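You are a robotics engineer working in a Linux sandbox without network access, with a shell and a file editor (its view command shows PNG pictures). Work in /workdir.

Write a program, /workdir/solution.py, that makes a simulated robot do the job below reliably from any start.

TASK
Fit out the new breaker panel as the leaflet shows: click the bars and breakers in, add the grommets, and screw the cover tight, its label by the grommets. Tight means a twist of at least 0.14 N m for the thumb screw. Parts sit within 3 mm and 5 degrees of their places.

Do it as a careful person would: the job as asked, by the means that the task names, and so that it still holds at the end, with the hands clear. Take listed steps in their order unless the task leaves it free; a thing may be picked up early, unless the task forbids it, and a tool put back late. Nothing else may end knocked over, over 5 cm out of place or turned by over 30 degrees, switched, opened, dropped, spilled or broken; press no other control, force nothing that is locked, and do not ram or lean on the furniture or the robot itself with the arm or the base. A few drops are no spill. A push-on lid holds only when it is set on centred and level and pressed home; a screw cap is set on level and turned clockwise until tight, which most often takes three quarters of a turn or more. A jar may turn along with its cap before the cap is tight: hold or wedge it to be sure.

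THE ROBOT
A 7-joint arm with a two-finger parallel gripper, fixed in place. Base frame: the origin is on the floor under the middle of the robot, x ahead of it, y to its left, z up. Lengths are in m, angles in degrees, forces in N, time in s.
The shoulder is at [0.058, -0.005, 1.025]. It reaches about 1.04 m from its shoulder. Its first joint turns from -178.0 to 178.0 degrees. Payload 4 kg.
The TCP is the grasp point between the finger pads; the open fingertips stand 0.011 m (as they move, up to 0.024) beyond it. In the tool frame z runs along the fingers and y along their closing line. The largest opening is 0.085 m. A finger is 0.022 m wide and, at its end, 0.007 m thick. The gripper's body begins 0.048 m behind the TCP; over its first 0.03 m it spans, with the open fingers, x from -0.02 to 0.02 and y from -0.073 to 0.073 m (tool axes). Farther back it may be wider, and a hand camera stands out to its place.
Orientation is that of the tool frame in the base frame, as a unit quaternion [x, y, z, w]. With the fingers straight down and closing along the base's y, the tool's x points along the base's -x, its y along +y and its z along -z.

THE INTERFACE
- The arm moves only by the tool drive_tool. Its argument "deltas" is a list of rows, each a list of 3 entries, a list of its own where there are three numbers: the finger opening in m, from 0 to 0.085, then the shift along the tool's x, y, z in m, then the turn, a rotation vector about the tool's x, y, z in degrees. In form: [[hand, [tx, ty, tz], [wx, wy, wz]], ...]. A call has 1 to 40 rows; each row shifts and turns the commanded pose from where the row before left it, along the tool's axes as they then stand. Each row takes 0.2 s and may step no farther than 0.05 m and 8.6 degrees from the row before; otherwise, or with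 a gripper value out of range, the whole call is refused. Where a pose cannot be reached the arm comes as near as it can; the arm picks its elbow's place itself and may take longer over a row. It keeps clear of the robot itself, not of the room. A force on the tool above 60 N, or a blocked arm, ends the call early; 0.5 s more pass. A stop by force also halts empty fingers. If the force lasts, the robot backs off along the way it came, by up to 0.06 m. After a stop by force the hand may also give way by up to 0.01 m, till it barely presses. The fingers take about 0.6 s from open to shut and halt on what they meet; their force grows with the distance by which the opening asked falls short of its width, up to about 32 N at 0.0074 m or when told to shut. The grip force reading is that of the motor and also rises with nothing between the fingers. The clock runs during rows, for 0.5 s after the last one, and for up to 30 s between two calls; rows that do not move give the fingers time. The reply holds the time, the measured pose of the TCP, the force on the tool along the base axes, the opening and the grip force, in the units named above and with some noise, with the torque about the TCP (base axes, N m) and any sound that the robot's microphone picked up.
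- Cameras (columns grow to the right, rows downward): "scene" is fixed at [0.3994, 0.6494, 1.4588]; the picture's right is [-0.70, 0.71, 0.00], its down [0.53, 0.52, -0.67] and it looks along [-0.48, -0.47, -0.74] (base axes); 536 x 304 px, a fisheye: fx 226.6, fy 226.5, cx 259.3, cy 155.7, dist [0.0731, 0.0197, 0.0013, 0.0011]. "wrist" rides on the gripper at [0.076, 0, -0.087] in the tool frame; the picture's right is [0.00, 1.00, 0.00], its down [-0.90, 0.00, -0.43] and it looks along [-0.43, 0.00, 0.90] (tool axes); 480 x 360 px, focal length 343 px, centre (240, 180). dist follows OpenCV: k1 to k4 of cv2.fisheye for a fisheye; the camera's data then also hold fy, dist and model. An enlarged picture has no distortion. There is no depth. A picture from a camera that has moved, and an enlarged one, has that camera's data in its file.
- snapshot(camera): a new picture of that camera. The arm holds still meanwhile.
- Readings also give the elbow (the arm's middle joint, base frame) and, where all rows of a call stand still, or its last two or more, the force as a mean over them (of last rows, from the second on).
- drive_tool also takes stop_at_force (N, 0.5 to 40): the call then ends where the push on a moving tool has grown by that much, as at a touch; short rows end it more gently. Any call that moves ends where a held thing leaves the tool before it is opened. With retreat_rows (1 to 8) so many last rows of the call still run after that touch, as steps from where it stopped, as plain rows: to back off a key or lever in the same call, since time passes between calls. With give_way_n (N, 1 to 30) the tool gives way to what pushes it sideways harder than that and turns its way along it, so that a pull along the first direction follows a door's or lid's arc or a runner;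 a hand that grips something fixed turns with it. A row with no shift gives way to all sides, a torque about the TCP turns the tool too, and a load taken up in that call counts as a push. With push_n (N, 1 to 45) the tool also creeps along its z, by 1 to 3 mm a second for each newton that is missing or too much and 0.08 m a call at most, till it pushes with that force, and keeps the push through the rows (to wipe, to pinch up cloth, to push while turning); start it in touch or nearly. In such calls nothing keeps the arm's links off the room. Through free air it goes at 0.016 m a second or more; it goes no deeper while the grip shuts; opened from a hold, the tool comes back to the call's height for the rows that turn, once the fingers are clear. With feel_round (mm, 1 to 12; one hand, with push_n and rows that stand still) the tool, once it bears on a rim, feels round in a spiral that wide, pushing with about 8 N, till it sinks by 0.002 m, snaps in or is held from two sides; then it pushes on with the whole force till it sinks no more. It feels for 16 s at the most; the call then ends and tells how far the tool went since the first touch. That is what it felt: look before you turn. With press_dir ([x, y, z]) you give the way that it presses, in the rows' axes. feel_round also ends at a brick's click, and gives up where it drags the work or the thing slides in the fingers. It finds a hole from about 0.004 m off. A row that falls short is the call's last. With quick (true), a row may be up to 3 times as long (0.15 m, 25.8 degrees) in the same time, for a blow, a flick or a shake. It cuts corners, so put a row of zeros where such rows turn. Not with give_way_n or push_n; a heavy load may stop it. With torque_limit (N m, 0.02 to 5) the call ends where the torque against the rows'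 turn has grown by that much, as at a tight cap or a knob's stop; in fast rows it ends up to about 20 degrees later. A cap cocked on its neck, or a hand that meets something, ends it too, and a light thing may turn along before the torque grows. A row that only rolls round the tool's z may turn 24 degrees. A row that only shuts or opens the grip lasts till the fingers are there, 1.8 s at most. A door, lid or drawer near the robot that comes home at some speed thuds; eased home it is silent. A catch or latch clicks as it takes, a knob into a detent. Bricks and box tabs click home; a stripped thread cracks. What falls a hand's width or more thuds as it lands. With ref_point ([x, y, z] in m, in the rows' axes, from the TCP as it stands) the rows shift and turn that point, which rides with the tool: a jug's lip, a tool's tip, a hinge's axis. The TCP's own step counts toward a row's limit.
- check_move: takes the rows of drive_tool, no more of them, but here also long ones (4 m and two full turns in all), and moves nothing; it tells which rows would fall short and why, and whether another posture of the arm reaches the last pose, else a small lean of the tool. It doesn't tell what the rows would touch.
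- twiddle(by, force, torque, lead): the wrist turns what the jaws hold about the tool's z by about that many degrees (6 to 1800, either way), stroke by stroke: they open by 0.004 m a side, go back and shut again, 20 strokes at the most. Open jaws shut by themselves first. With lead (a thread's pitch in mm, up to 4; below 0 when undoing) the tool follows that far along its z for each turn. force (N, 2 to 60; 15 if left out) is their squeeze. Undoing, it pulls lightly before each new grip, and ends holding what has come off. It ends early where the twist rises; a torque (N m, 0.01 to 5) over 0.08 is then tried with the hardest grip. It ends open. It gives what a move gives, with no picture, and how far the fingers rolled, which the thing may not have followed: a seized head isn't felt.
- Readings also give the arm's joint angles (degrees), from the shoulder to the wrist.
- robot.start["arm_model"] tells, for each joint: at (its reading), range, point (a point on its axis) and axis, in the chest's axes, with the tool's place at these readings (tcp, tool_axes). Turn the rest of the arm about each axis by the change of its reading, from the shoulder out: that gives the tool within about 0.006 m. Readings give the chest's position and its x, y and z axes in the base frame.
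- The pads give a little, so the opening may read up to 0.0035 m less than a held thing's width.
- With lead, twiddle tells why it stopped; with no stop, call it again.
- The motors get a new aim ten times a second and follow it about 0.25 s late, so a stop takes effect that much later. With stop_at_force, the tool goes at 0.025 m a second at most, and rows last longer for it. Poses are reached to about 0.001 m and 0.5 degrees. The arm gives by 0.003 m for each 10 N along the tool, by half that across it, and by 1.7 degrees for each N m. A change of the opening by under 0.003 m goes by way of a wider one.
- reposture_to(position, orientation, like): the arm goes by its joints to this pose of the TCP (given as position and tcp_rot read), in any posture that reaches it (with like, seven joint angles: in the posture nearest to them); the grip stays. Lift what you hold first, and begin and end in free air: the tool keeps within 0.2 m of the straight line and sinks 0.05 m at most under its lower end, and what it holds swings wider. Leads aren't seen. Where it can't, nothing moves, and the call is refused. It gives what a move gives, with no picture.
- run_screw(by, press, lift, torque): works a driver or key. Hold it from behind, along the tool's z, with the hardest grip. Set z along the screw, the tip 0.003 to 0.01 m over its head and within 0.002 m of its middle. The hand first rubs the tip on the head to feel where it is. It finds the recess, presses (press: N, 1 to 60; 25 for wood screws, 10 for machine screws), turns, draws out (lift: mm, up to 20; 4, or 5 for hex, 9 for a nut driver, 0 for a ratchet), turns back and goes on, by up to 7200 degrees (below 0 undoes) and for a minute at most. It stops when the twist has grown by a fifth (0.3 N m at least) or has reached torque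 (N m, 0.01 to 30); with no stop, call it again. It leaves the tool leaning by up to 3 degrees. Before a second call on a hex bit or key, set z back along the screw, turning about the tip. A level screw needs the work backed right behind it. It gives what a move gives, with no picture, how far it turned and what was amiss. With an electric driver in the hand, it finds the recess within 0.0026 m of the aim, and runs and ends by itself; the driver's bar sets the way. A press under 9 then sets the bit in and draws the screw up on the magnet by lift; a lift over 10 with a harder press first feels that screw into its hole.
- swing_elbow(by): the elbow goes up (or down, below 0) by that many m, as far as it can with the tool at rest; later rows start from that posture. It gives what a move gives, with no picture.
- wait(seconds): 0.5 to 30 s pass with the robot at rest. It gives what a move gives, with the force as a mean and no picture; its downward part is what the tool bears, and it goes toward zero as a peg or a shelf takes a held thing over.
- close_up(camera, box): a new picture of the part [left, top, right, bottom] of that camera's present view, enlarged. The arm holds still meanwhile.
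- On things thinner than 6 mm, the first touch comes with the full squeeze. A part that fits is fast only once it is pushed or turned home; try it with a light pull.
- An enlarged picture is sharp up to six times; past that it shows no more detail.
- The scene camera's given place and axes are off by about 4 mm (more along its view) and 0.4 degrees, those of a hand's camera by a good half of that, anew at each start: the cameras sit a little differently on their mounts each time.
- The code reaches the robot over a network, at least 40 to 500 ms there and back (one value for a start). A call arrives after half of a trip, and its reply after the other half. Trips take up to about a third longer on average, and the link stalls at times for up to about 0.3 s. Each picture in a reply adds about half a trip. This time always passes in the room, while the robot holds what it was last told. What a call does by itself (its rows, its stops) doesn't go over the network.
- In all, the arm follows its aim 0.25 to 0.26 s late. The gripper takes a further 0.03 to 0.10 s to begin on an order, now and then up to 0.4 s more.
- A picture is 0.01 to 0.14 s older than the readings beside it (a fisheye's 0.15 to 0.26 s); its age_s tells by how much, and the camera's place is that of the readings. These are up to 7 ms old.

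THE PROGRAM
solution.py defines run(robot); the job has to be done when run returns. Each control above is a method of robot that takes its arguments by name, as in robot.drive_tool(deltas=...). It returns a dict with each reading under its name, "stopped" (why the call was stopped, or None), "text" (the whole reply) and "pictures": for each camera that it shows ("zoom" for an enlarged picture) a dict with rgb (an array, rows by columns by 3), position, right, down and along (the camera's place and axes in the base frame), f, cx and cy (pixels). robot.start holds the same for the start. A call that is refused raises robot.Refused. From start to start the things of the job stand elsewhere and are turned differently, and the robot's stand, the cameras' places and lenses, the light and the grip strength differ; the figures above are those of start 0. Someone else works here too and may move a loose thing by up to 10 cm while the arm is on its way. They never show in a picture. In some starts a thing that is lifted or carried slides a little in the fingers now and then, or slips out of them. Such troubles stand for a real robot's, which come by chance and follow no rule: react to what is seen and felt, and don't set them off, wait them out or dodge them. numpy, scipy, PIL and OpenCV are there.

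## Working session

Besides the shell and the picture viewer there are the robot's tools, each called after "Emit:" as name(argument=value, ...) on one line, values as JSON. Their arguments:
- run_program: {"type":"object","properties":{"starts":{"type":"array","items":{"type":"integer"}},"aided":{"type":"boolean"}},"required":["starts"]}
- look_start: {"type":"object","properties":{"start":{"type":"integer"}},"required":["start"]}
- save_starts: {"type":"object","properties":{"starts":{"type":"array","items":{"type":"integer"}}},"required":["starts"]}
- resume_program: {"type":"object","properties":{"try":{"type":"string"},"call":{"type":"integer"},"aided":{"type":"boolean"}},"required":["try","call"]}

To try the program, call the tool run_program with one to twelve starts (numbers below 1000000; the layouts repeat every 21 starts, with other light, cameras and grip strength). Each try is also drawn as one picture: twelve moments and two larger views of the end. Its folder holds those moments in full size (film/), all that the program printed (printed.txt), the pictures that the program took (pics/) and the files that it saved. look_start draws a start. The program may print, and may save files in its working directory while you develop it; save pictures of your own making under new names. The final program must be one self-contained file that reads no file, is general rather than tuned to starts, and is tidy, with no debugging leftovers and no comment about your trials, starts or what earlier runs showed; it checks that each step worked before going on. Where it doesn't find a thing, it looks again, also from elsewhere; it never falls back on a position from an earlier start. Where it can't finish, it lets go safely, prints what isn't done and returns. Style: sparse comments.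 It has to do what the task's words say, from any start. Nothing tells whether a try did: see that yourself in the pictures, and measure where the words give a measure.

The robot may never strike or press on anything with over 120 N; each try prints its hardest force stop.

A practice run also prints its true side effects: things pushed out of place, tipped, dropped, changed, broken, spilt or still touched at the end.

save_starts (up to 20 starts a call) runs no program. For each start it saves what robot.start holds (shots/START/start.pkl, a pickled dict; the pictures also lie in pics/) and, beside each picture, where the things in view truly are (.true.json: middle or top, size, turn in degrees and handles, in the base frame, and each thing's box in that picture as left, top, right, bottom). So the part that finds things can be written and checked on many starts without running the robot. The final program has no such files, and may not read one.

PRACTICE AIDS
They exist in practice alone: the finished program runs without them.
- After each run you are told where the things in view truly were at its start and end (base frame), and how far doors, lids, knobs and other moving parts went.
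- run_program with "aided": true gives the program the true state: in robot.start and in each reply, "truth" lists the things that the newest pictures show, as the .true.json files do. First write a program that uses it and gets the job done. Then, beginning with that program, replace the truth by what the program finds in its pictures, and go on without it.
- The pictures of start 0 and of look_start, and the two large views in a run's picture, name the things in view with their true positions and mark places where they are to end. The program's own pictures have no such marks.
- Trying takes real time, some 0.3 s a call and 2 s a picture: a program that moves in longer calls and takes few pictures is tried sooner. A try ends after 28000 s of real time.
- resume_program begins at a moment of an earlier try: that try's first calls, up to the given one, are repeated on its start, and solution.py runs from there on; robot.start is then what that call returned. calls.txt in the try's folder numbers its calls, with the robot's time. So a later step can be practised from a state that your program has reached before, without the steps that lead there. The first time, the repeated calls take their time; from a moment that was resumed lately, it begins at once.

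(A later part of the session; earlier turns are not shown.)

Emit:
run_program(starts=[255,256,257,258,260,261,262,263,264,267,268,269])

```text
start 255: the program ran to its end; ended at 1759 s after 931 calls; force stops 0; side effects: none; picture: runs/043_start255/film.png
truly, at the start (base frame, m): cable grommet middle [0.342, -0.446, 0.752], turned -159.0 degrees; cable grommet middle [0.406, -0.466, 0.752], turned -179.0 degrees; cable grommet middle [0.393, -0.604, 0.752], turned -99.0 degrees; panel cover middle [0.432, -0.836, 0.763], turned 79.0 degrees; neutral bar middle [0.329, -0.331, 0.748], turned 49.0 degrees; ground bar middle [0.427, -0.296, 0.748], turned -98.0 degrees; main breaker middle [0.343, -0.192, 0.775], turned -52.0 degrees; double breaker middle [0.337, -0.065, 0.775], turned 149.0 degrees; breaker middle [0.713, -0.238, 0.775], turned -115.0 degrees; breaker middle [0.513, -0.233, 0.775], turned 149.0 degrees; breaker middle [0.449, -0.014, 0.775], turned -151.0 degrees; breaker middle [0.503, -0.116, 0.775], turned -85.0 degrees; breaker middle [0.563, 0.047, 0.775], turned -60.0 degrees; breaker middle [0.648, -0.058, 0.775], turned 131.0 degrees; breaker middle [0.62, -0.169, 0.775], turned -62.0 degrees; breaker middle [0.441, -0.164, 0.775], turned -92.0 degrees
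truly, at the end (base frame, m): panel cover middle [0.539, -0.449, 0.818], turned -90.0 degrees; main breaker middle [0.54, -0.355, 0.789], turned -90.0 degrees; double breaker middle [0.54, -0.393, 0.789], turned -90.0 degrees; breaker middle [0.54, -0.422, 0.789], turned -90.0 degrees; breaker middle [0.54, -0.441, 0.789], turned -91.0 degrees; breaker middle [0.54, -0.536, 0.789], turned -90.0 degrees; breaker middle [0.54, -0.479, 0.789], turned -90.0 degrees; breaker middle [0.54, -0.498, 0.789], turned -90.0 degrees; breaker middle [0.54, -0.555, 0.789], turned -90.0 degrees; breaker middle [0.54, -0.46, 0.789], turned -90.0 degrees; breaker middle [0.54, -0.517, 0.789], turned -91.0 degrees; thumb screw middle [0.458, -0.303, 0.81], turned -176.0 degrees; thumb screw middle [0.458, -0.597, 0.81], turned -119.0 degrees; thumb screw middle [0.622, -0.303, 0.81], turned 101.0 degrees
Trying again: the grommet was missed.
The panel is fitted out and its cover is tight.

start 256: the program ran to its end; ended at 1669 s after 869 calls; force stops 0; side effects: none; picture: runs/043_start256/film.png
truly, at the start (base frame, m): cable grommet middle [0.586, 0.05, 0.752], turned -62.0 degrees; cable grommet middle [0.644, 0.01, 0.752], turned -37.0 degrees; cable grommet middle [0.678, -0.07, 0.752], turned 3.0 degrees; panel cover middle [0.913, -0.133, 0.77], turned 89.0 degrees; neutral bar middle [0.422, 0.069, 0.748], turned -38.0 degrees; ground bar middle [0.508, 0.115, 0.748], turned -61.0 degrees; main breaker middle [0.365, 0.235, 0.775], turned 111.0 degrees; double breaker middle [0.238, 0.361, 0.775], turned -148.0 degrees; breaker middle [0.511, 0.358, 0.775], turned 131.0 degrees; breaker middle [0.52, 0.299, 0.775], turned 128.0 degrees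; breaker middle [0.312, 0.423, 0.775], turned -5.0 degrees; breaker middle [0.381, 0.391, 0.775], turned -32.0 degrees; breaker middle [0.461, 0.552, 0.775], turned 128.0 degrees; breaker middle [0.647, 0.561, 0.775], turned -98.0 degrees; breaker middle [0.621, 0.365, 0.775], turned -48.0 degrees; breaker middle [0.469, 0.405, 0.775], turned -44.0 degrees
truly, at the end (base frame, m): cable grommet middle [0.542, 0.161, 0.794], turned -45.0 degrees; cable grommet middle [0.599, 0.105, 0.794], turned -45.0 degrees; cable grommet middle [0.655, 0.048, 0.794], turned -45.0 degrees; panel cover middle [0.664, 0.171, 0.818], turned -45.0 degrees; main breaker middle [0.597, 0.237, 0.789], turned -45.0 degrees; double breaker middle [0.624, 0.21, 0.789], turned -45.0 degrees; breaker middle [0.644, 0.19, 0.789], turned -45.0 degrees; breaker middle [0.658, 0.177, 0.789], turned -45.0 degrees; breaker middle [0.725, 0.11, 0.789], turned -45.0 degrees; breaker middle [0.685, 0.15, 0.789], turned -45.0 degrees; breaker middle [0.698, 0.136, 0.789], turned -45.0 degrees; breaker middle [0.739, 0.096, 0.789], turned -45.0 degrees; breaker middle [0.671, 0.163, 0.789], turned -45.0 degrees; breaker middle [0.712, 0.123, 0.789], turned -45.0 degrees; thumb screw middle [0.503, 0.216, 0.81], turned -42.0 degrees; thumb screw middle [0.711, 0.008, 0.81], turned -67.0 degrees
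The panel is fitted out and its cover is tight.

start 257: the program ran to its end; ended at 1874 s after 1019 calls; force stops 0; side effects: none; picture: runs/043_start257/film.png
truly, at the start (base frame, m): cable grommet middle [0.542, 0.046, 0.752], turned -30.0 degrees; cable grommet middle [0.653, -0.034, 0.752], turned -156.0 degrees; panel cover middle [0.845, -0.095, 0.77], turned 45.0 degrees; neutral bar middle [0.412, 0.146, 0.748], turned -43.0 degrees; ground bar middle [0.479, 0.143, 0.748], turned 132.0 degrees; main breaker middle [0.354, 0.276, 0.775], turned -131.0 degrees; double breaker middle [0.217, 0.353, 0.775], turned -40.0 degrees; breaker middle [0.541, 0.486, 0.775], turned -121.0 degrees; breaker middle [0.472, 0.284, 0.775], turned -18.0 degrees; breaker middle [0.385, 0.549, 0.775], turned 79.0 degrees; breaker middle [0.311, 0.344, 0.775], turned -32.0 degrees; breaker middle [0.507, 0.414, 0.775], turned 107.0 degrees; breaker middle [0.413, 0.464, 0.775], turned -28.0 degrees; breaker middle [0.63, 0.375, 0.775], turned -126.0 degrees; breaker middle [0.399, 0.356, 0.775], turned -35.0 degrees; thumb screw middle [0.445, 0.053, 0.754], turned -44.0 degrees
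truly, at the end (base frame, m): cable grommet middle [0.543, 0.161, 0.794], turned -45.0 degrees; cable grommet middle [0.656, 0.047, 0.794], turned -45.0 degrees; cable grommet middle [0.599, 0.104, 0.794], turned -45.0 degrees; panel cover middle [0.665, 0.171, 0.818], turned -45.0 degrees; main breaker middle [0.598, 0.237, 0.789], turned -45.0 degrees; double breaker middle [0.624, 0.21, 0.789], turned -45.0 degrees; breaker middle [0.685, 0.15, 0.789], turned -45.0 degrees; breaker middle [0.658, 0.176, 0.789], turned -45.0 degrees; breaker middle [0.725, 0.109, 0.789], turned -45.0 degrees; breaker middle [0.698, 0.136, 0.789], turned -45.0 degrees; breaker middle [0.645, 0.19, 0.789], turned -45.0 degrees; breaker middle [0.739, 0.096, 0.789], turned -45.0 degrees; breaker middle [0.671, 0.163, 0.789], turned -45.0 degrees; breaker middle [0.712, 0.123, 0.789], turned -45.0 degrees; thumb screw middle [0.503, 0.216, 0.81], turned -91.0 degrees; thumb screw middle [0.827, 0.124, 0.81], turned -66.0 degrees
Trying again: the neutral bar slipped out of the fingers.
Trying again: the neutral bar lies otherwise than it seemed.
Trying again: the neutral bar is not where it was.
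Trying again: the neutral bar is not where it was.
Trying again: the neutral bar is not where it was.
Trying again: the neutral bar is not where it was.
Trying again: the neutral bar is not where it was.
Trying again: the main breaker slipped out of the fingers.
Trying again: the main breaker slipped out of the fingers.
Trying again: the red breaker slipped out of the fingers.
Trying again: the red breaker slipped out of the fingers.
Trying again: the blue breaker slipped out of the fingers.
Trying again: the grommet is not where it was.
The panel is fitted out and its cover is tight.

start 258: the program ran to its end; ended at 1590 s after 906 calls; force stops 0; side effects: none; picture: runs/043_start258/film.png
truly, at the start (base frame, m): cable grommet middle [0.581, 0.136, 0.752], turned 34.0 degrees; cable grommet middle [0.609, 0.052, 0.752], turned -102.0 degrees; cable grommet middle [0.741, -0.026, 0.752], turned -3.0 degrees; panel cover middle [0.878, -0.093, 0.77], turned 44.0 degrees; neutral bar middle [0.459, 0.129, 0.748], turned -41.0 degrees; ground bar middle [0.506, 0.221, 0.748], turned -65.0 degrees; main breaker middle [0.361, 0.254, 0.775], turned 94.0 degrees; double breaker middle [0.298, 0.339, 0.775], turned -114.0 degrees; breaker middle [0.581, 0.502, 0.775], turned 155.0 degrees; breaker middle [0.501, 0.312, 0.775], turned 46.0 degrees; breaker middle [0.286, 0.458, 0.775], turned 100.0 degrees; breaker middle [0.412, 0.385, 0.775], turned 133.0 degrees; breaker middle [0.47, 0.614, 0.775], turned 19.0 degrees; breaker middle [0.517, 0.535, 0.775], turned 99.0 degrees; breaker middle [0.607, 0.398, 0.775], turned -152.0 degrees; breaker middle [0.423, 0.334, 0.775], turned -41.0 degrees
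truly, at the end (base frame, m): cable grommet middle [0.577, 0.196, 0.794], turned -45.0 degrees; cable grommet middle [0.634, 0.14, 0.794], turned -45.0 degrees; cable grommet middle [0.691, 0.083, 0.794], turned -45.0 degrees; panel cover middle [0.699, 0.205, 0.818], turned -45.0 degrees; main breaker middle [0.633, 0.272, 0.789], turned -45.0 degrees; double breaker middle [0.66, 0.245, 0.789], turned -45.0 degrees; breaker middle [0.68, 0.225, 0.789], turned -45.0 degrees; breaker middle [0.693, 0.212, 0.789], turned -45.0 degrees; breaker middle [0.76, 0.145, 0.789], turned -45.0 degrees; breaker middle [0.72, 0.185, 0.789], turned -45.0 degrees; breaker middle [0.734, 0.171, 0.789], turned -45.0 degrees; breaker middle [0.774, 0.131, 0.789], turned -45.0 degrees; breaker middle [0.707, 0.198, 0.789], turned -45.0 degrees; breaker middle [0.747, 0.158, 0.789], turned -45.0 degrees; thumb screw middle [0.538, 0.251, 0.81], turned 1.0 degrees; thumb screw middle [0.654, 0.367, 0.81], turned 60.0 degrees
A catch let go: pressing the clicked parts home again.
The panel is fitted out and its cover is tight.

start 260: the program ran to its end; ended at 2050 s after 1003 calls; force stops 0; side effects: none; picture: runs/043_start260/film.png
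truly, at the start (base frame, m): cable grommet middle [0.584, 0.14, 0.752], turned 32.0 degrees; cable grommet middle [0.59, 0.079, 0.752], turned 19.0 degrees; cable grommet middle [0.641, 0.115, 0.752], turned 150.0 degrees; panel cover middle [0.856, -0.065, 0.77], turned 38.0 degrees; neutral bar middle [0.391, 0.184, 0.748], turned 137.0 degrees; ground bar middle [0.51, 0.148, 0.748], turned -39.0 degrees; main breaker middle [0.384, 0.299, 0.775], turned -14.0 degrees; double breaker middle [0.198, 0.412, 0.775], turned -131.0 degrees; breaker middle [0.545, 0.513, 0.775], turned -114.0 degrees; breaker middle [0.452, 0.38, 0.775], turned -55.0 degrees; breaker middle [0.269, 0.505, 0.775], turned -23.0 degrees; breaker middle [0.359, 0.449, 0.775], turned -65.0 degrees; breaker middle [0.578, 0.619, 0.775], turned 47.0 degrees; breaker middle [0.47, 0.5, 0.775], turned -144.0 degrees; breaker middle [0.551, 0.407, 0.775], turned 147.0 degrees; breaker middle [0.418, 0.435, 0.775], turned -38.0 degrees
truly, at the end (base frame, m): cable grommet middle [0.542, 0.232, 0.794], turned -45.0 degrees; cable grommet middle [0.599, 0.174, 0.794], turned -45.0 degrees; cable grommet middle [0.656, 0.118, 0.794], turned 135.0 degrees; panel cover middle [0.665, 0.24, 0.818], turned -45.0 degrees; main breaker middle [0.598, 0.308, 0.789], turned -45.0 degrees; double breaker middle [0.624, 0.281, 0.789], turned -45.0 degrees; breaker middle [0.645, 0.261, 0.789], turned -45.0 degrees; breaker middle [0.658, 0.247, 0.789], turned -45.0 degrees; breaker middle [0.725, 0.18, 0.789], turned -45.0 degrees; breaker middle [0.685, 0.22, 0.789], turned -45.0 degrees; breaker middle [0.698, 0.207, 0.789], turned -45.0 degrees; breaker middle [0.739, 0.167, 0.789], turned -45.0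 degrees; breaker middle [0.671, 0.234, 0.789], turned -45.0 degrees; breaker middle [0.712, 0.193, 0.789], turned -45.0 degrees; thumb screw middle [0.503, 0.286, 0.81], turned -94.0 degrees; thumb screw middle [0.827, 0.194, 0.81], turned 83.0 degrees
Trying again: the double breaker slipped out of the fingers.
Trying again: the double breaker slipped out of the fingers.
Trying again: the yellow breaker slipped out of the fingers.
Trying again: the yellow breaker slipped out of the fingers.
Trying again: the red breaker slipped out of the fingers.
Trying again: the yellow breaker slipped out of the fingers.
The panel is fitted out and its cover is tight.

start 261: the program ran to its end; ended at 2082 s after 1022 calls; force stops 0; side effects: none; picture: runs/043_start261/film.png
truly, at the start (base frame, m): cable grommet middle [0.675, 0.101, 0.752], turned -160.0 degrees; cable grommet middle [0.705, 0.062, 0.752], turned -98.0 degrees; cable grommet middle [0.741, 0.019, 0.752], turned -76.0 degrees; panel cover middle [0.916, 0.013, 0.77], turned -136.0 degrees; neutral bar middle [0.499, 0.173, 0.748], turned -47.0 degrees; ground bar middle [0.594, 0.215, 0.748], turned -36.0 degrees; main breaker middle [0.414, 0.315, 0.775], turned -48.0 degrees; double breaker middle [0.351, 0.383, 0.775], turned -82.0 degrees; breaker middle [0.573, 0.531, 0.775], turned 76.0 degrees; breaker middle [0.507, 0.279, 0.775], turned -43.0 degrees; breaker middle [0.282, 0.465, 0.775], turned -145.0 degrees; breaker middle [0.432, 0.466, 0.775], turned -60.0 degrees; breaker middle [0.402, 0.622, 0.775], turned -168.0 degrees; breaker middle [0.517, 0.501, 0.775], turned 33.0 degrees; breaker middle [0.6, 0.44, 0.775], turned 132.0 degrees; breaker middle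 [0.531, 0.363, 0.775], turned -36.0 degrees
truly, at the end (base frame, m): cable grommet middle [0.614, 0.232, 0.794], turned 135.0 degrees; cable grommet middle [0.67, 0.175, 0.794], turned -45.0 degrees; cable grommet middle [0.727, 0.118, 0.794], turned -45.0 degrees; panel cover middle [0.735, 0.241, 0.818], turned -45.0 degrees; main breaker middle [0.668, 0.308, 0.789], turned -45.0 degrees; double breaker middle [0.695, 0.281, 0.789], turned -45.0 degrees; breaker middle [0.715, 0.261, 0.789], turned -45.0 degrees; breaker middle [0.729, 0.247, 0.789], turned -45.0 degrees; breaker middle [0.796, 0.18, 0.789], turned -45.0 degrees; breaker middle [0.755, 0.221, 0.789], turned -45.0 degrees; breaker middle [0.769, 0.207, 0.789], turned -44.0 degrees; breaker middle [0.809, 0.167, 0.789], turned -45.0 degrees; breaker middle [0.742, 0.234, 0.789], turned -45.0 degrees; breaker middle [0.782, 0.194, 0.789], turned -45.0 degrees; thumb screw middle [0.573, 0.287, 0.81], turned 57.0 degrees; thumb screw middle [0.689, 0.403, 0.81], turned -167.0 degrees
Trying again: a neighbour is not where it was.
Trying again: the thumb screw is not in its place.
The panel is fitted out and its cover is tight.

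start 262: the program ran to its end; ended at 1633 s after 878 calls; force stops 0; side effects: none; picture: runs/043_start262/film.png
truly, at the start (base frame, m): cable grommet middle [0.338, -0.343, 0.752], turned -170.0 degrees; cable grommet middle [0.378, -0.47, 0.752], turned 59.0 degrees; cable grommet middle [0.376, -0.559, 0.752], turned -66.0 degrees; panel cover middle [0.449, -0.732, 0.77], turned -2.0 degrees; neutral bar middle [0.3, -0.267, 0.748], turned -90.0 degrees; ground bar middle [0.361, -0.245, 0.748], turned -91.0 degrees; main breaker middle [0.329, -0.113, 0.775], turned 139.0 degrees; double breaker middle [0.29, 0.103, 0.775], turned -20.0 degrees; breaker middle [0.527, -0.03, 0.775], turned -93.0 degrees; breaker middle [0.476, -0.129, 0.775], turned -78.0 degrees; breaker middle [0.383, 0.06, 0.775], turned 11.0 degrees; breaker middle [0.283, -0.027, 0.775], turned -97.0 degrees; breaker middle [0.456, 0.038, 0.775], turned 133.0 degrees; breaker middle [0.658, -0.008, 0.775], turned 155.0 degrees; breaker middle [0.618, -0.1, 0.775], turned -52.0 degrees; breaker middle [0.404, -0.03, 0.775], turned 107.0 degrees
truly, at the end (base frame, m): cable grommet middle [0.398, -0.27, 0.794], turned -90.0 degrees; cable grommet middle [0.397, -0.43, 0.794], turned 90.0 degrees; cable grommet middle [0.397, -0.351, 0.794], turned -90.0 degrees; panel cover middle [0.489, -0.351, 0.818], turned -90.0 degrees; main breaker middle [0.49, -0.255, 0.789], turned -90.0 degrees; double breaker middle [0.49, -0.293, 0.789], turned -90.0 degrees; breaker middle [0.49, -0.322, 0.789], turned -90.0 degrees; breaker middle [0.49, -0.341, 0.789], turned -90.0 degrees; breaker middle [0.49, -0.436, 0.789], turned -90.0 degrees; breaker middle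 [0.49, -0.379, 0.789], turned -90.0 degrees; breaker middle [0.49, -0.398, 0.789], turned -90.0 degrees; breaker middle [0.49, -0.455, 0.789], turned -90.0 degrees; breaker middle [0.49, -0.36, 0.789], turned -90.0 degrees; breaker middle [0.49, -0.417, 0.789], turned -90.0 degrees; thumb screw middle [0.408, -0.203, 0.81], turned -97.0 degrees; thumb screw middle [0.572, -0.203, 0.81], turned -102.0 degrees
The panel is fitted out and its cover is tight.

start 263: the program ran to its end; ended at 2148 s after 980 calls; force stops 0; side effects: sub screw2 on the floor; picture: runs/043_start263/film.png
truly, at the start (base frame, m): cable grommet middle [0.676, 0.037, 0.752], turned -45.0 degrees; cable grommet middle [0.881, -0.02, 0.752], turned -32.0 degrees; cable grommet middle [0.765, -0.082, 0.752], turned -166.0 degrees; panel cover middle [0.993, -0.169, 0.77], turned 68.0 degrees; neutral bar middle [0.533, 0.047, 0.748], turned 116.0 degrees; ground bar middle [0.569, 0.105, 0.748], turned -35.0 degrees; main breaker middle [0.4, 0.231, 0.775], turned 112.0 degrees; double breaker middle [0.307, 0.35, 0.775], turned 35.0 degrees; breaker middle [0.604, 0.394, 0.775], turned -63.0 degrees; breaker middle [0.558, 0.26, 0.775], turned -22.0 degrees; breaker middle [0.427, 0.355, 0.775], turned 142.0 degrees; breaker middle [0.48, 0.334, 0.775], turned -62.0 degrees; breaker middle [0.472, 0.432, 0.775], turned 81.0 degrees; breaker middle [0.564, 0.461, 0.775], turned -153.0 degrees; breaker middle [0.677, 0.322, 0.775], turned 67.0 degrees; breaker middle [0.505, 0.286, 0.775], turned -51.0 degrees
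truly, at the end (base frame, m): cable grommet middle [0.649, 0.126, 0.794], turned -45.0 degrees; cable grommet middle [0.762, 0.013, 0.794], turned -45.0 degrees; cable grommet middle [0.705, 0.069, 0.794], turned 135.0 degrees; panel cover middle [0.772, 0.135, 0.818], turned -45.0 degrees; main breaker middle [0.703, 0.202, 0.789], turned -45.0 degrees; double breaker middle [0.73, 0.175, 0.789], turned -45.0 degrees; breaker middle [0.751, 0.155, 0.789], turned -45.0 degrees; breaker middle [0.764, 0.141, 0.789], turned -45.0 degrees; breaker middle [0.831, 0.074, 0.789], turned -45.0 degrees; breaker middle [0.791, 0.115, 0.789], turned -45.0 degrees; breaker middle [0.804, 0.101, 0.789], turned -45.0 degrees; breaker middle [0.845, 0.061, 0.789], turned -45.0 degrees; breaker middle [0.777, 0.128, 0.789], turned -45.0 degrees; breaker middle [0.818, 0.088, 0.789], turned -45.0 degrees; thumb screw middle [0.817, -0.027, 0.815], turned 38.0 degrees; thumb screw middle [0.609, 0.181, 0.815], turned -85.0 degrees
A catch let go: pressing the clicked parts home again.
A catch let go: pressing the clicked parts home again.
Trying again: the yellow breaker slipped out of the fingers.
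Trying again: the thumb screw slipped out of the fingers.
Stopped: a thumb screw is nowhere to be found.
Not done: thumb screw not fitted, thumb screw not known to be tight, thumb screw not known to be tight, thumb screw not known to be tight.

start 264: the program ran to its end; ended at 2239 s after 1220 calls; force stops 0; side effects: none; picture: runs/043_start264/film.png
truly, at the start (base frame, m): cable grommet middle [0.591, 0.024, 0.752], turned -135.0 degrees; cable grommet middle [0.661, 0.015, 0.752], turned -63.0 degrees; cable grommet middle [0.608, -0.006, 0.752], turned 33.0 degrees; panel cover middle [0.896, -0.129, 0.764], turned -80.0 degrees; neutral bar middle [0.418, 0.12, 0.748], turned -74.0 degrees; ground bar middle [0.535, 0.132, 0.748], turned -35.0 degrees; main breaker middle [0.344, 0.234, 0.775], turned -174.0 degrees; double breaker middle [0.244, 0.386, 0.775], turned -118.0 degrees; breaker middle [0.584, 0.446, 0.775], turned -40.0 degrees; breaker middle [0.458, 0.259, 0.775], turned -30.0 degrees; breaker middle [0.354, 0.462, 0.775], turned 87.0 degrees; breaker middle [0.401, 0.424, 0.775], turned -45.0 degrees; breaker middle [0.496, 0.619, 0.775], turned -137.0 degrees; breaker middle [0.486, 0.498, 0.775], turned -119.0 degrees; breaker middle [0.498, 0.392, 0.775], turned 167.0 degrees; breaker middle [0.417, 0.339, 0.775], turned -16.0 degrees
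truly, at the end (base frame, m): cable grommet middle [0.598, 0.104, 0.794], turned -45.0 degrees; cable grommet middle [0.656, 0.048, 0.794], turned -45.0 degrees; panel cover middle [0.665, 0.169, 0.818], turned -45.0 degrees; main breaker middle [0.597, 0.237, 0.789], turned -45.0 degrees; double breaker middle [0.624, 0.21, 0.789], turned -45.0 degrees; breaker middle [0.644, 0.19, 0.789], turned -45.0 degrees; breaker middle [0.658, 0.177, 0.789], turned -45.0 degrees; breaker middle [0.725, 0.11, 0.789], turned -45.0 degrees; breaker middle [0.685, 0.15, 0.789], turned -45.0 degrees; breaker middle [0.698, 0.136, 0.789], turned -45.0 degrees; breaker middle [0.739, 0.096, 0.789], turned -45.0 degrees; breaker middle [0.671, 0.163, 0.789], turned -45.0 degrees; breaker middle [0.712, 0.123, 0.789], turned -45.0 degrees; thumb screw middle [0.711, 0.008, 0.81], turned -79.0 degrees; thumb screw middle [0.827, 0.124, 0.81], turned -63.0 degrees; thumb screw middle [0.619, 0.332, 0.81], turned -42.0 degrees
Trying again: the double breaker slipped out of the fingers.
Trying again: the red breaker slipped out of the fingers.
Trying again: the red breaker slipped out of the fingers.
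Trying again: the blue breaker slipped out of the fingers.
Trying again: the yellow breaker slipped out of the fingers.
Trying again: the blue breaker slipped out of the fingers.
Trying again: the blue breaker is not where it was.
Trying again: the blue breaker slipped out of the fingers.
Trying again: the blue breaker slipped out of the fingers.
The panel is fitted out and its cover is tight.

start 267: the program ran to its end; ended at 1645 s after 868 calls; force stops 0; side effects: none; picture: runs/043_start267/film.png
truly, at the start (base frame, m): cable grommet middle [0.615, -0.023, 0.752], turned 112.0 degrees; cable grommet middle [0.688, -0.041, 0.752], turned -94.0 degrees; cable grommet middle [0.764, -0.099, 0.752], turned -169.0 degrees; panel cover middle [0.916, -0.166, 0.77], turned 45.0 degrees; neutral bar middle [0.452, 0.055, 0.748], turned 131.0 degrees; ground bar middle [0.558, 0.074, 0.748], turned -29.0 degrees; main breaker middle [0.414, 0.172, 0.775], turned 36.0 degrees; double breaker middle [0.332, 0.387, 0.775], turned -34.0 degrees; breaker middle [0.566, 0.293, 0.775], turned -113.0 degrees; breaker middle [0.509, 0.174, 0.775], turned -46.0 degrees; breaker middle [0.388, 0.31, 0.775], turned -44.0 degrees; breaker middle [0.466, 0.31, 0.775], turned -40.0 degrees; breaker middle [0.543, 0.503, 0.775], turned -71.0 degrees; breaker middle [0.545, 0.403, 0.775], turned 96.0 degrees; breaker middle [0.682, 0.33, 0.775], turned 97.0 degrees; breaker middle [0.492, 0.256, 0.775], turned -47.0 degrees
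truly, at the end (base frame, m): cable grommet middle [0.614, 0.09, 0.794], turned 135.0 degrees; cable grommet middle [0.67, 0.034, 0.794], turned 135.0 degrees; cable grommet middle [0.726, -0.022, 0.794], turned 135.0 degrees; panel cover middle [0.735, 0.099, 0.818], turned -45.0 degrees; main breaker middle [0.668, 0.166, 0.789], turned -45.0 degrees; double breaker middle [0.695, 0.14, 0.789], turned -45.0 degrees; breaker middle [0.715, 0.119, 0.789], turned -45.0 degrees; breaker middle [0.729, 0.106, 0.789], turned -46.0 degrees; breaker middle [0.796, 0.039, 0.789], turned -45.0 degrees; breaker middle [0.756, 0.079, 0.789], turned -45.0 degrees; breaker middle [0.769, 0.066, 0.789], turned -45.0 degrees; breaker middle [0.809, 0.025, 0.789], turned -46.0 degrees; breaker middle [0.742, 0.093, 0.789], turned -45.0 degrees; breaker middle [0.782, 0.052, 0.789], turned -45.0 degrees; thumb screw middle [0.573, 0.145, 0.81], turned 135.0 degrees; thumb screw middle [0.689, 0.261, 0.81], turned 25.0 degrees
The panel is fitted out and its cover is tight.

start 268: the program ran to its end; ended at 1501 s after 806 calls; force stops 0; side effects: none; picture: runs/043_start268/film.png
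truly, at the start (base frame, m): cable grommet middle [0.531, 0.123, 0.752], turned 9.0 degrees; cable grommet middle [0.633, 0.013, 0.752], turned -139.0 degrees; panel cover middle [0.831, -0.031, 0.77], turned 51.0 degrees; neutral bar middle [0.36, 0.132, 0.748], turned 122.0 degrees; ground bar middle [0.434, 0.183, 0.748], turned 168.0 degrees; main breaker middle [0.338, 0.273, 0.775], turned -34.0 degrees; double breaker middle [0.206, 0.38, 0.775], turned 34.0 degrees; breaker middle [0.535, 0.58, 0.775], turned 79.0 degrees; breaker middle [0.455, 0.352, 0.775], turned -148.0 degrees; breaker middle [0.2, 0.522, 0.775], turned -122.0 degrees; breaker middle [0.27, 0.487, 0.775], turned 147.0 degrees; breaker middle [0.444, 0.555, 0.775], turned -179.0 degrees; breaker middle [0.453, 0.463, 0.775], turned -31.0 degrees; breaker middle [0.542, 0.448, 0.775], turned -58.0 degrees; breaker middle [0.338, 0.366, 0.775], turned -38.0 degrees; thumb screw middle [0.463, 0.066, 0.754], turned -139.0 degrees
truly, at the end (base frame, m): cable grommet middle [0.564, 0.139, 0.794], turned -45.0 degrees; cable grommet middle [0.62, 0.083, 0.794], turned -45.0 degrees; panel cover middle [0.63, 0.205, 0.818], turned -45.0 degrees; main breaker middle [0.562, 0.272, 0.789], turned -45.0 degrees; double breaker middle [0.589, 0.246, 0.789], turned -45.0 degrees; breaker middle [0.609, 0.225, 0.789], turned -45.0 degrees; breaker middle [0.623, 0.212, 0.789], turned -45.0 degrees; breaker middle [0.69, 0.145, 0.789], turned -45.0 degrees; breaker middle [0.663, 0.172, 0.789], turned -45.0 degrees; breaker middle [0.649, 0.185, 0.789], turned -45.0 degrees; breaker middle [0.676, 0.158, 0.789], turned -45.0 degrees; breaker middle [0.636, 0.199, 0.789], turned -45.0 degrees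; breaker middle [0.703, 0.131, 0.789], turned -45.0 degrees; thumb screw middle [0.467, 0.251, 0.81], turned -168.0 degrees; thumb screw middle [0.583, 0.367, 0.81], turned 142.0 degrees; thumb screw middle [0.675, 0.043, 0.81], turned 25.0 degrees
The panel is fitted out and its cover is tight.

start 269: the program ran to its end; ended at 1957 s after 1021 calls; force stops 0; side effects: none; picture: runs/043_start269/film.png
truly, at the start (base frame, m): cable grommet middle [0.604, 0.101, 0.752], turned -43.0 degrees; cable grommet middle [0.672, 0.057, 0.752], turned -37.0 degrees; panel cover middle [0.88, -0.06, 0.77], turned 45.0 degrees; neutral bar middle [0.418, 0.175, 0.748], turned 171.0 degrees; ground bar middle [0.529, 0.18, 0.748], turned 125.0 degrees; main breaker middle [0.351, 0.274, 0.775], turned -13.0 degrees; double breaker middle [0.288, 0.367, 0.775], turned -158.0 degrees; breaker middle [0.606, 0.439, 0.775], turned 134.0 degrees; breaker middle [0.505, 0.336, 0.775], turned -44.0 degrees; breaker middle [0.361, 0.458, 0.775], turned -93.0 degrees; breaker middle [0.402, 0.389, 0.775], turned -53.0 degrees; breaker middle [0.426, 0.593, 0.775], turned -14.0 degrees; breaker middle [0.623, 0.525, 0.775], turned -58.0 degrees; breaker middle [0.619, 0.383, 0.775], turned -50.0 degrees; breaker middle [0.496, 0.415, 0.775], turned 144.0 degrees; thumb screw middle [0.584, 0.067, 0.754], turned -66.0 degrees
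truly, at the end (base frame, m): cable grommet middle [0.577, 0.195, 0.794], turned -45.0 degrees; cable grommet middle [0.634, 0.139, 0.794], turned -45.0 degrees; cable grommet middle [0.69, 0.083, 0.794], turned 135.0 degrees; panel cover middle [0.7, 0.205, 0.818], turned -45.0 degrees; main breaker middle [0.633, 0.272, 0.789], turned -45.0 degrees; double breaker middle [0.66, 0.246, 0.789], turned -45.0 degrees; breaker middle [0.68, 0.225, 0.789], turned -45.0 degrees; breaker middle [0.693, 0.212, 0.789], turned -45.0 degrees; breaker middle [0.76, 0.145, 0.789], turned -45.0 degrees; breaker middle [0.72, 0.185, 0.789], turned -45.0 degrees; breaker middle [0.734, 0.172, 0.789], turned -44.0 degrees; breaker middle [0.774, 0.131, 0.789], turned -45.0 degrees; breaker middle [0.707, 0.199, 0.789], turned -45.0 degrees; breaker middle [0.747, 0.158, 0.789], turned -45.0 degrees; thumb screw middle [0.538, 0.251, 0.81], turned -75.0 degrees; thumb screw middle [0.746, 0.043, 0.81], turned -21.0 degrees
The panel is fitted out and its cover is tight.
```

```bash
cd /workdir; cat dev/ends.py; python3 dev/ends.py 043; ls runs/043_start268 runs/043_start268/film
```

```text
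import sys, glob, cv2, numpy as np
ims=[]
for d in sorted(glob.glob('/workdir/runs/%s_*'%sys.argv[1])):
    f=sorted(glob.glob(d+'/film/11_*'))[0]; im=cv2.imread(f)
    hsv=cv2.cvtColor(im,cv2.COLOR_BGR2HSV)
    m=(((hsv[...,0]<5)|(hsv[...,0]>172))&(hsv[...,1]>140)&(hsv[...,2]>90)).astype(np.uint8)
    y,x=np.nonzero(m); h,w=im.shape[:2]
    cx,cy=(int(np.median(x)),int(np.median(y))) if len(x) else (w//2,h//2)
    s=int(w*0.14); x0=int(np.clip(cx-s,0,w-2*s)); y0=int(np.clip(cy-s*0.75,0,h-1.5*s))
    c=cv2.resize(im[y0:y0+int(1.5*s),x0:x0+2*s],(480,360),interpolation=cv2.INTER_CUBIC)
    cv2.putText(c,d.split('start')[-1],(3,24),0,.9,(0,255,0),2); ims.append(c)
while len(ims)%4: ims.append(ims[0]*0)
cv2.imwrite('/workdir/my/ends.png',np.vstack([np.hstack(ims[i:i+4]) for i in range(0,len(ims),4)]))
print(im.shape)
(400, 640, 3)
runs/043_start268:
calls.txt
film
film.png
pics
printed.txt
solution.py

runs/043_start268/film:
00_0s.png
01_47s.png
02_108s.png
03_187s.png
04_262s.png
05_361s.png
06_505s.png
07_699s.png
08_907s.png
09_1121s.png
10_1311s.png
11_1501s.png
```

View /workdir/my/ends.png

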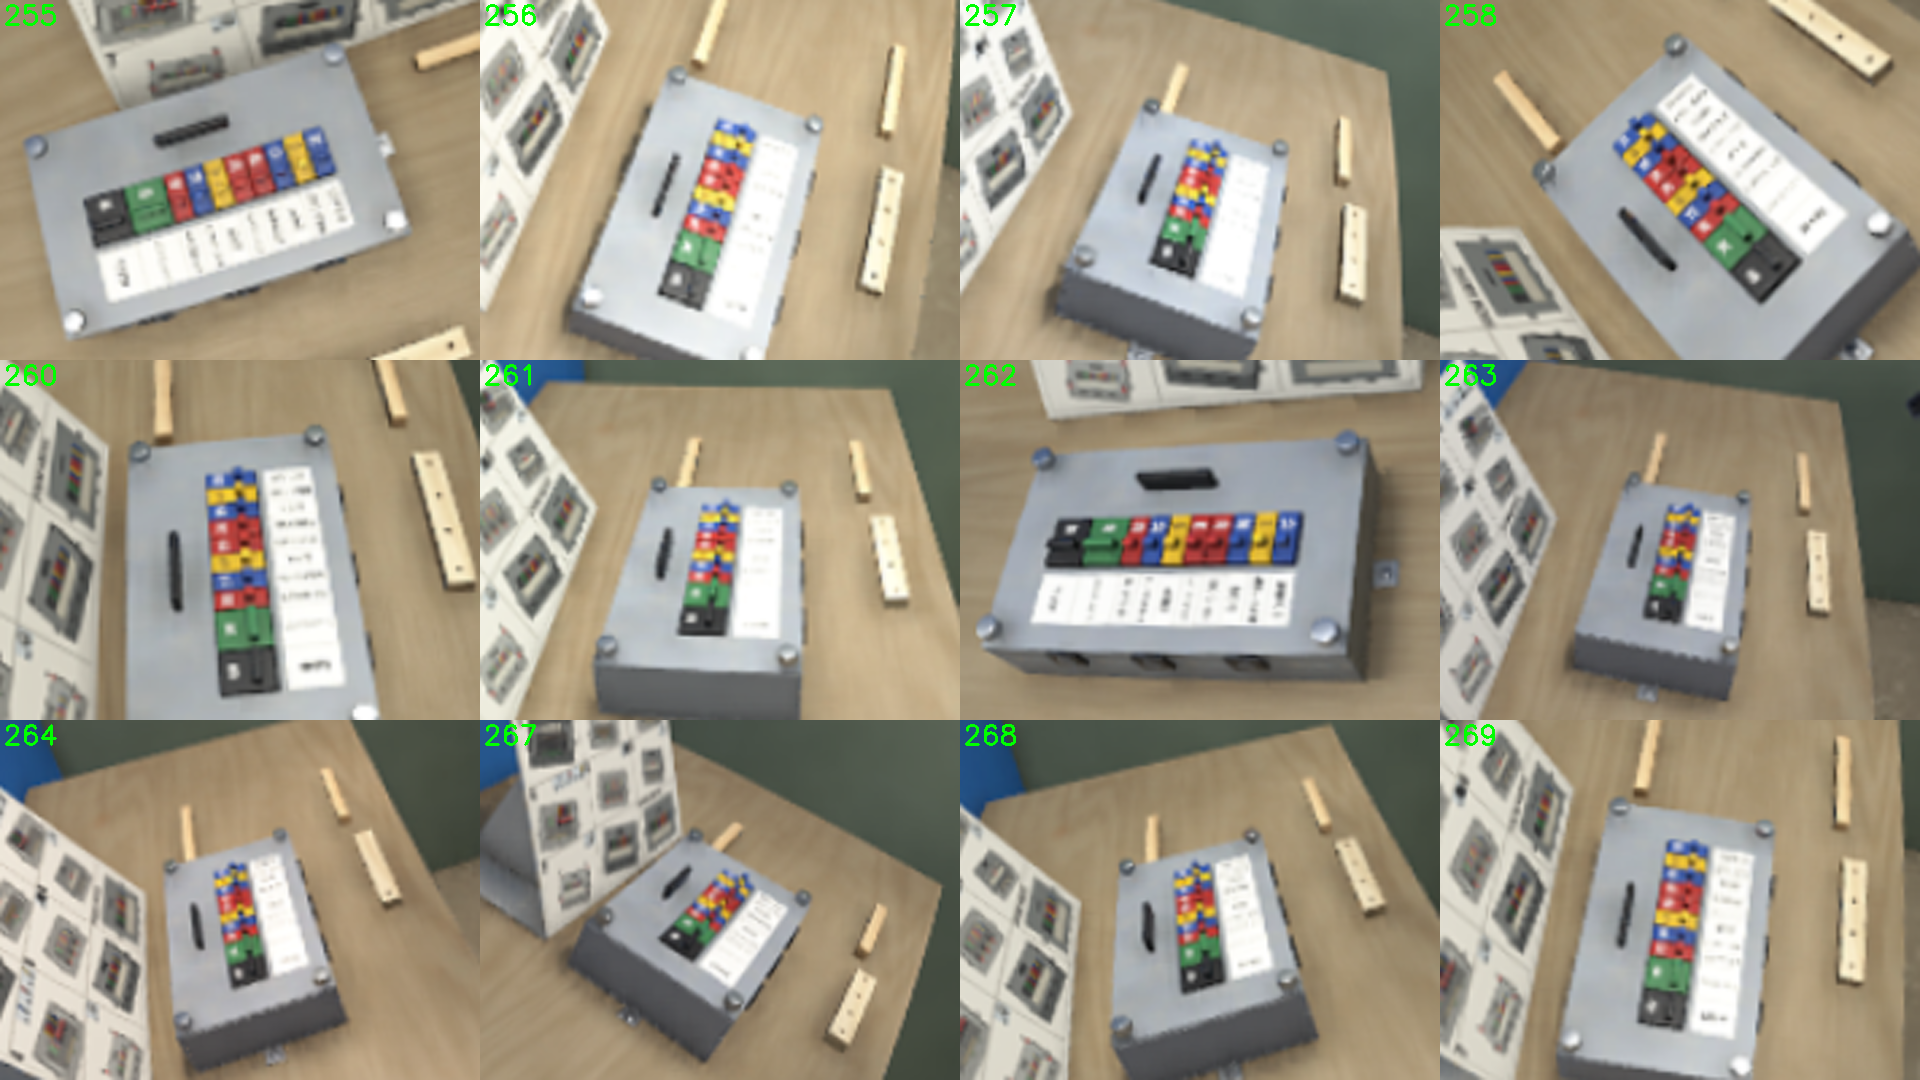

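```bash
cd /workdir; python3 - <<'EOF'
import glob, cv2, numpy as np
ims=[cv2.resize(cv2.imread(sorted(glob.glob(f'runs/043_start{n}/film/11_*'))[0]),None,fx=1.5,fy=1.5,interpolation=cv2.INTER_CUBIC) for n in (258,260,256,263)]
cv2.imwrite('my/ends_full.png',np.vstack([np.hstack(ims[:2]),np.hstack(ims[2:])]))
EOF
awk '{print}' runs/043_start263/calls.txt | sed -n 860,915p | cut -c1-110; tail -3 runs/043_start263/calls.txt
```

```text
860 1699.8 s snapshot
861 1701.8 s drive_tool
862 1702.1 s snapshot
863 1716.5 s drive_tool
864 1716.8 s snapshot
865 1719.7 s drive_tool
866 1720.0 s snapshot
867 1740.2 s drive_tool
868 1740.5 s snapshot
869 1742.3 s drive_tool
870 1742.6 s snapshot
871 1757.7 s drive_tool
872 1758.1 s snapshot
873 1761.0 s drive_tool
874 1761.3 s snapshot
875 1772.3 s drive_tool
876 1772.6 s snapshot
877 1775.5 s drive_tool
878 1775.8 s snapshot
879 1788.1 s drive_tool
880 1788.4 s snapshot
881 1791.9 s drive_tool
882 1792.2 s snapshot
883 1805.1 s drive_tool
884 1805.4 s snapshot
885 1808.2 s drive_tool
886 1808.5 s snapshot
887 1820.8 s drive_tool
888 1821.2 s snapshot
889 1824.1 s drive_tool
890 1824.4 s snapshot
891 1834.7 s drive_tool
892 1835.1 s snapshot
893 1838.8 s drive_tool
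894 1839.2 s snapshot
895 1852.7 s drive_tool
896 1853.0 s snapshot
897 1856.1 s drive_tool
898 1856.5 s snapshot
899 1866.9 s drive_tool
900 1867.2 s snapshot
901 1870.4 s drive_tool
902 1870.8 s snapshot
903 1881.0 s drive_tool
904 1881.3 s snapshot
905 1883.7 s drive_tool
906 1884.0 s snapshot
907 1893.7 s drive_tool
908 1894.0 s snapshot
909 1896.9 s drive_tool
910 1897.3 s snapshot
911 1908.6 s drive_tool
912 1908.9 s snapshot
913 1911.0 s drive_tool
914 1911.4 s snapshot
915 1920.7 s drive_tool
978 2133.6 s snapshot
979 2146.6 s drive_tool
980 2147.6 s drive_tool
```

View /workdir/my/ends_full.png

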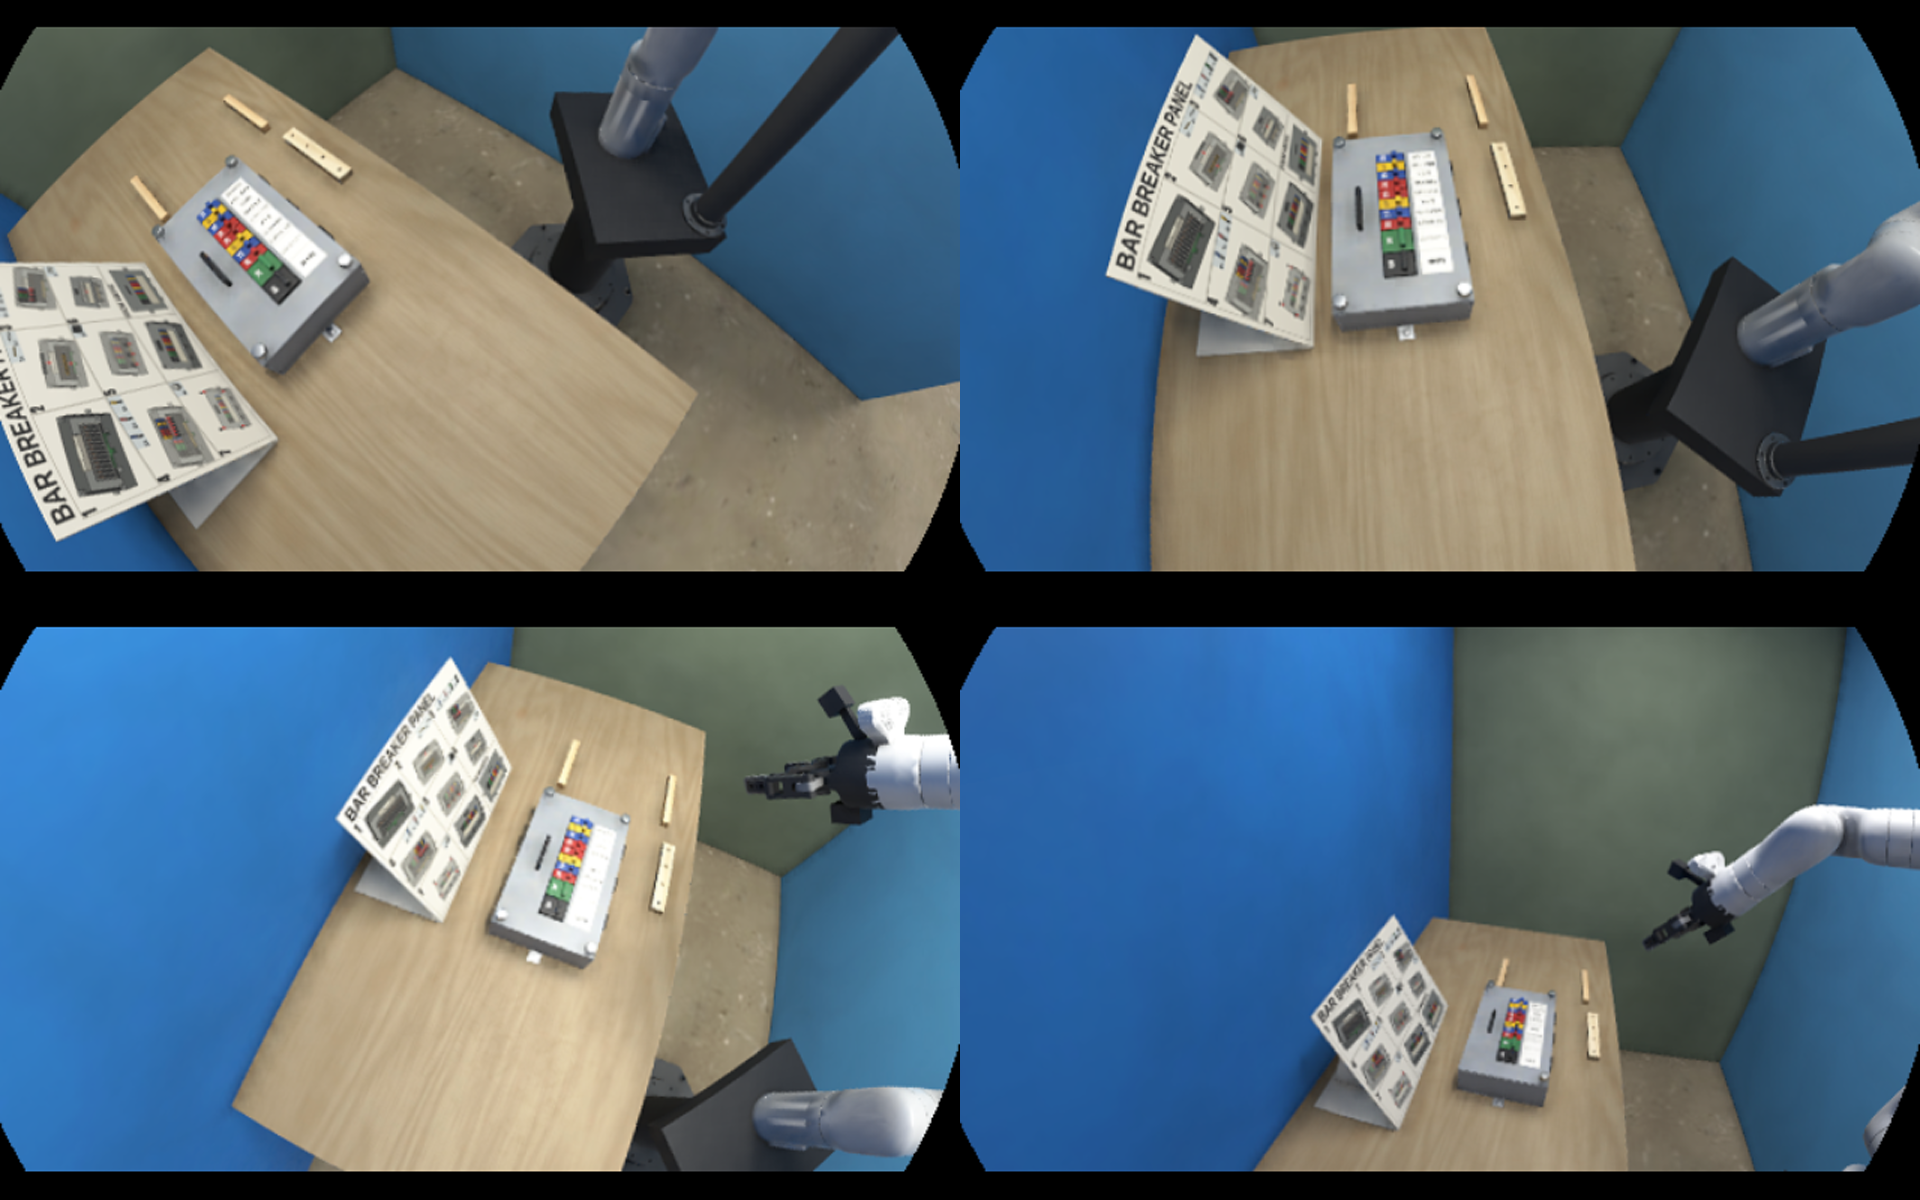

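```bash
cd /workdir; sed -n 825,860p runs/043_start263/calls.txt | cut -c1-200; cat runs/043_start263/printed.txt; grep -c . runs/043_start263/calls.txt; grep -v "drive_tool$\|snapshot$" runs/043_start263/calls.txt | tail -20 | cut -c1-200
```

```text
825 1587.6 s drive_tool
826 1589.1 s drive_tool
827 1590.3 s drive_tool
828 1591.5 s drive_tool
829 1592.8 s drive_tool
830 1594.2 s drive_tool
831 1595.5 s drive_tool
832 1597.3 s drive_tool
833 1615.4 s drive_tool
834 1617.1 s drive_tool
835 1618.9 s drive_tool
836 1620.7 s drive_tool
837 1621.0 s snapshot
838 1633.2 s drive_tool
839 1633.6 s snapshot
840 1635.4 s drive_tool
841 1637.9 s drive_tool
842 1639.2 s drive_tool
843 1640.2 s drive_tool
844 1642.5 s drive_tool
845 1644.2 s drive_tool
846 1645.8 s drive_tool
847 1647.7 s drive_tool
848 1648.0 s snapshot
849 1651.6 s drive_tool
850 1651.9 s snapshot
851 1664.3 s drive_tool
852 1664.6 s snapshot
853 1667.4 s drive_tool
854 1667.7 s snapshot
855 1679.5 s drive_tool
856 1679.8 s snapshot
857 1682.3 s drive_tool
858 1682.7 s snapshot
859 1699.5 s drive_tool
860 1699.8 s snapshot
A catch let go: pressing the clicked parts home again.
A catch let go: pressing the clicked parts home again.
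Trying again: the yellow breaker slipped out of the fingers.
Trying again: the thumb screw slipped out of the fingers.
Stopped: a thumb screw is nowhere to be found.
Not done: thumb screw not fitted, thumb screw not known to be tight, thumb screw not known to be tight, thumb screw not known to be tight.
980
2 6.5 s reposture_to
```

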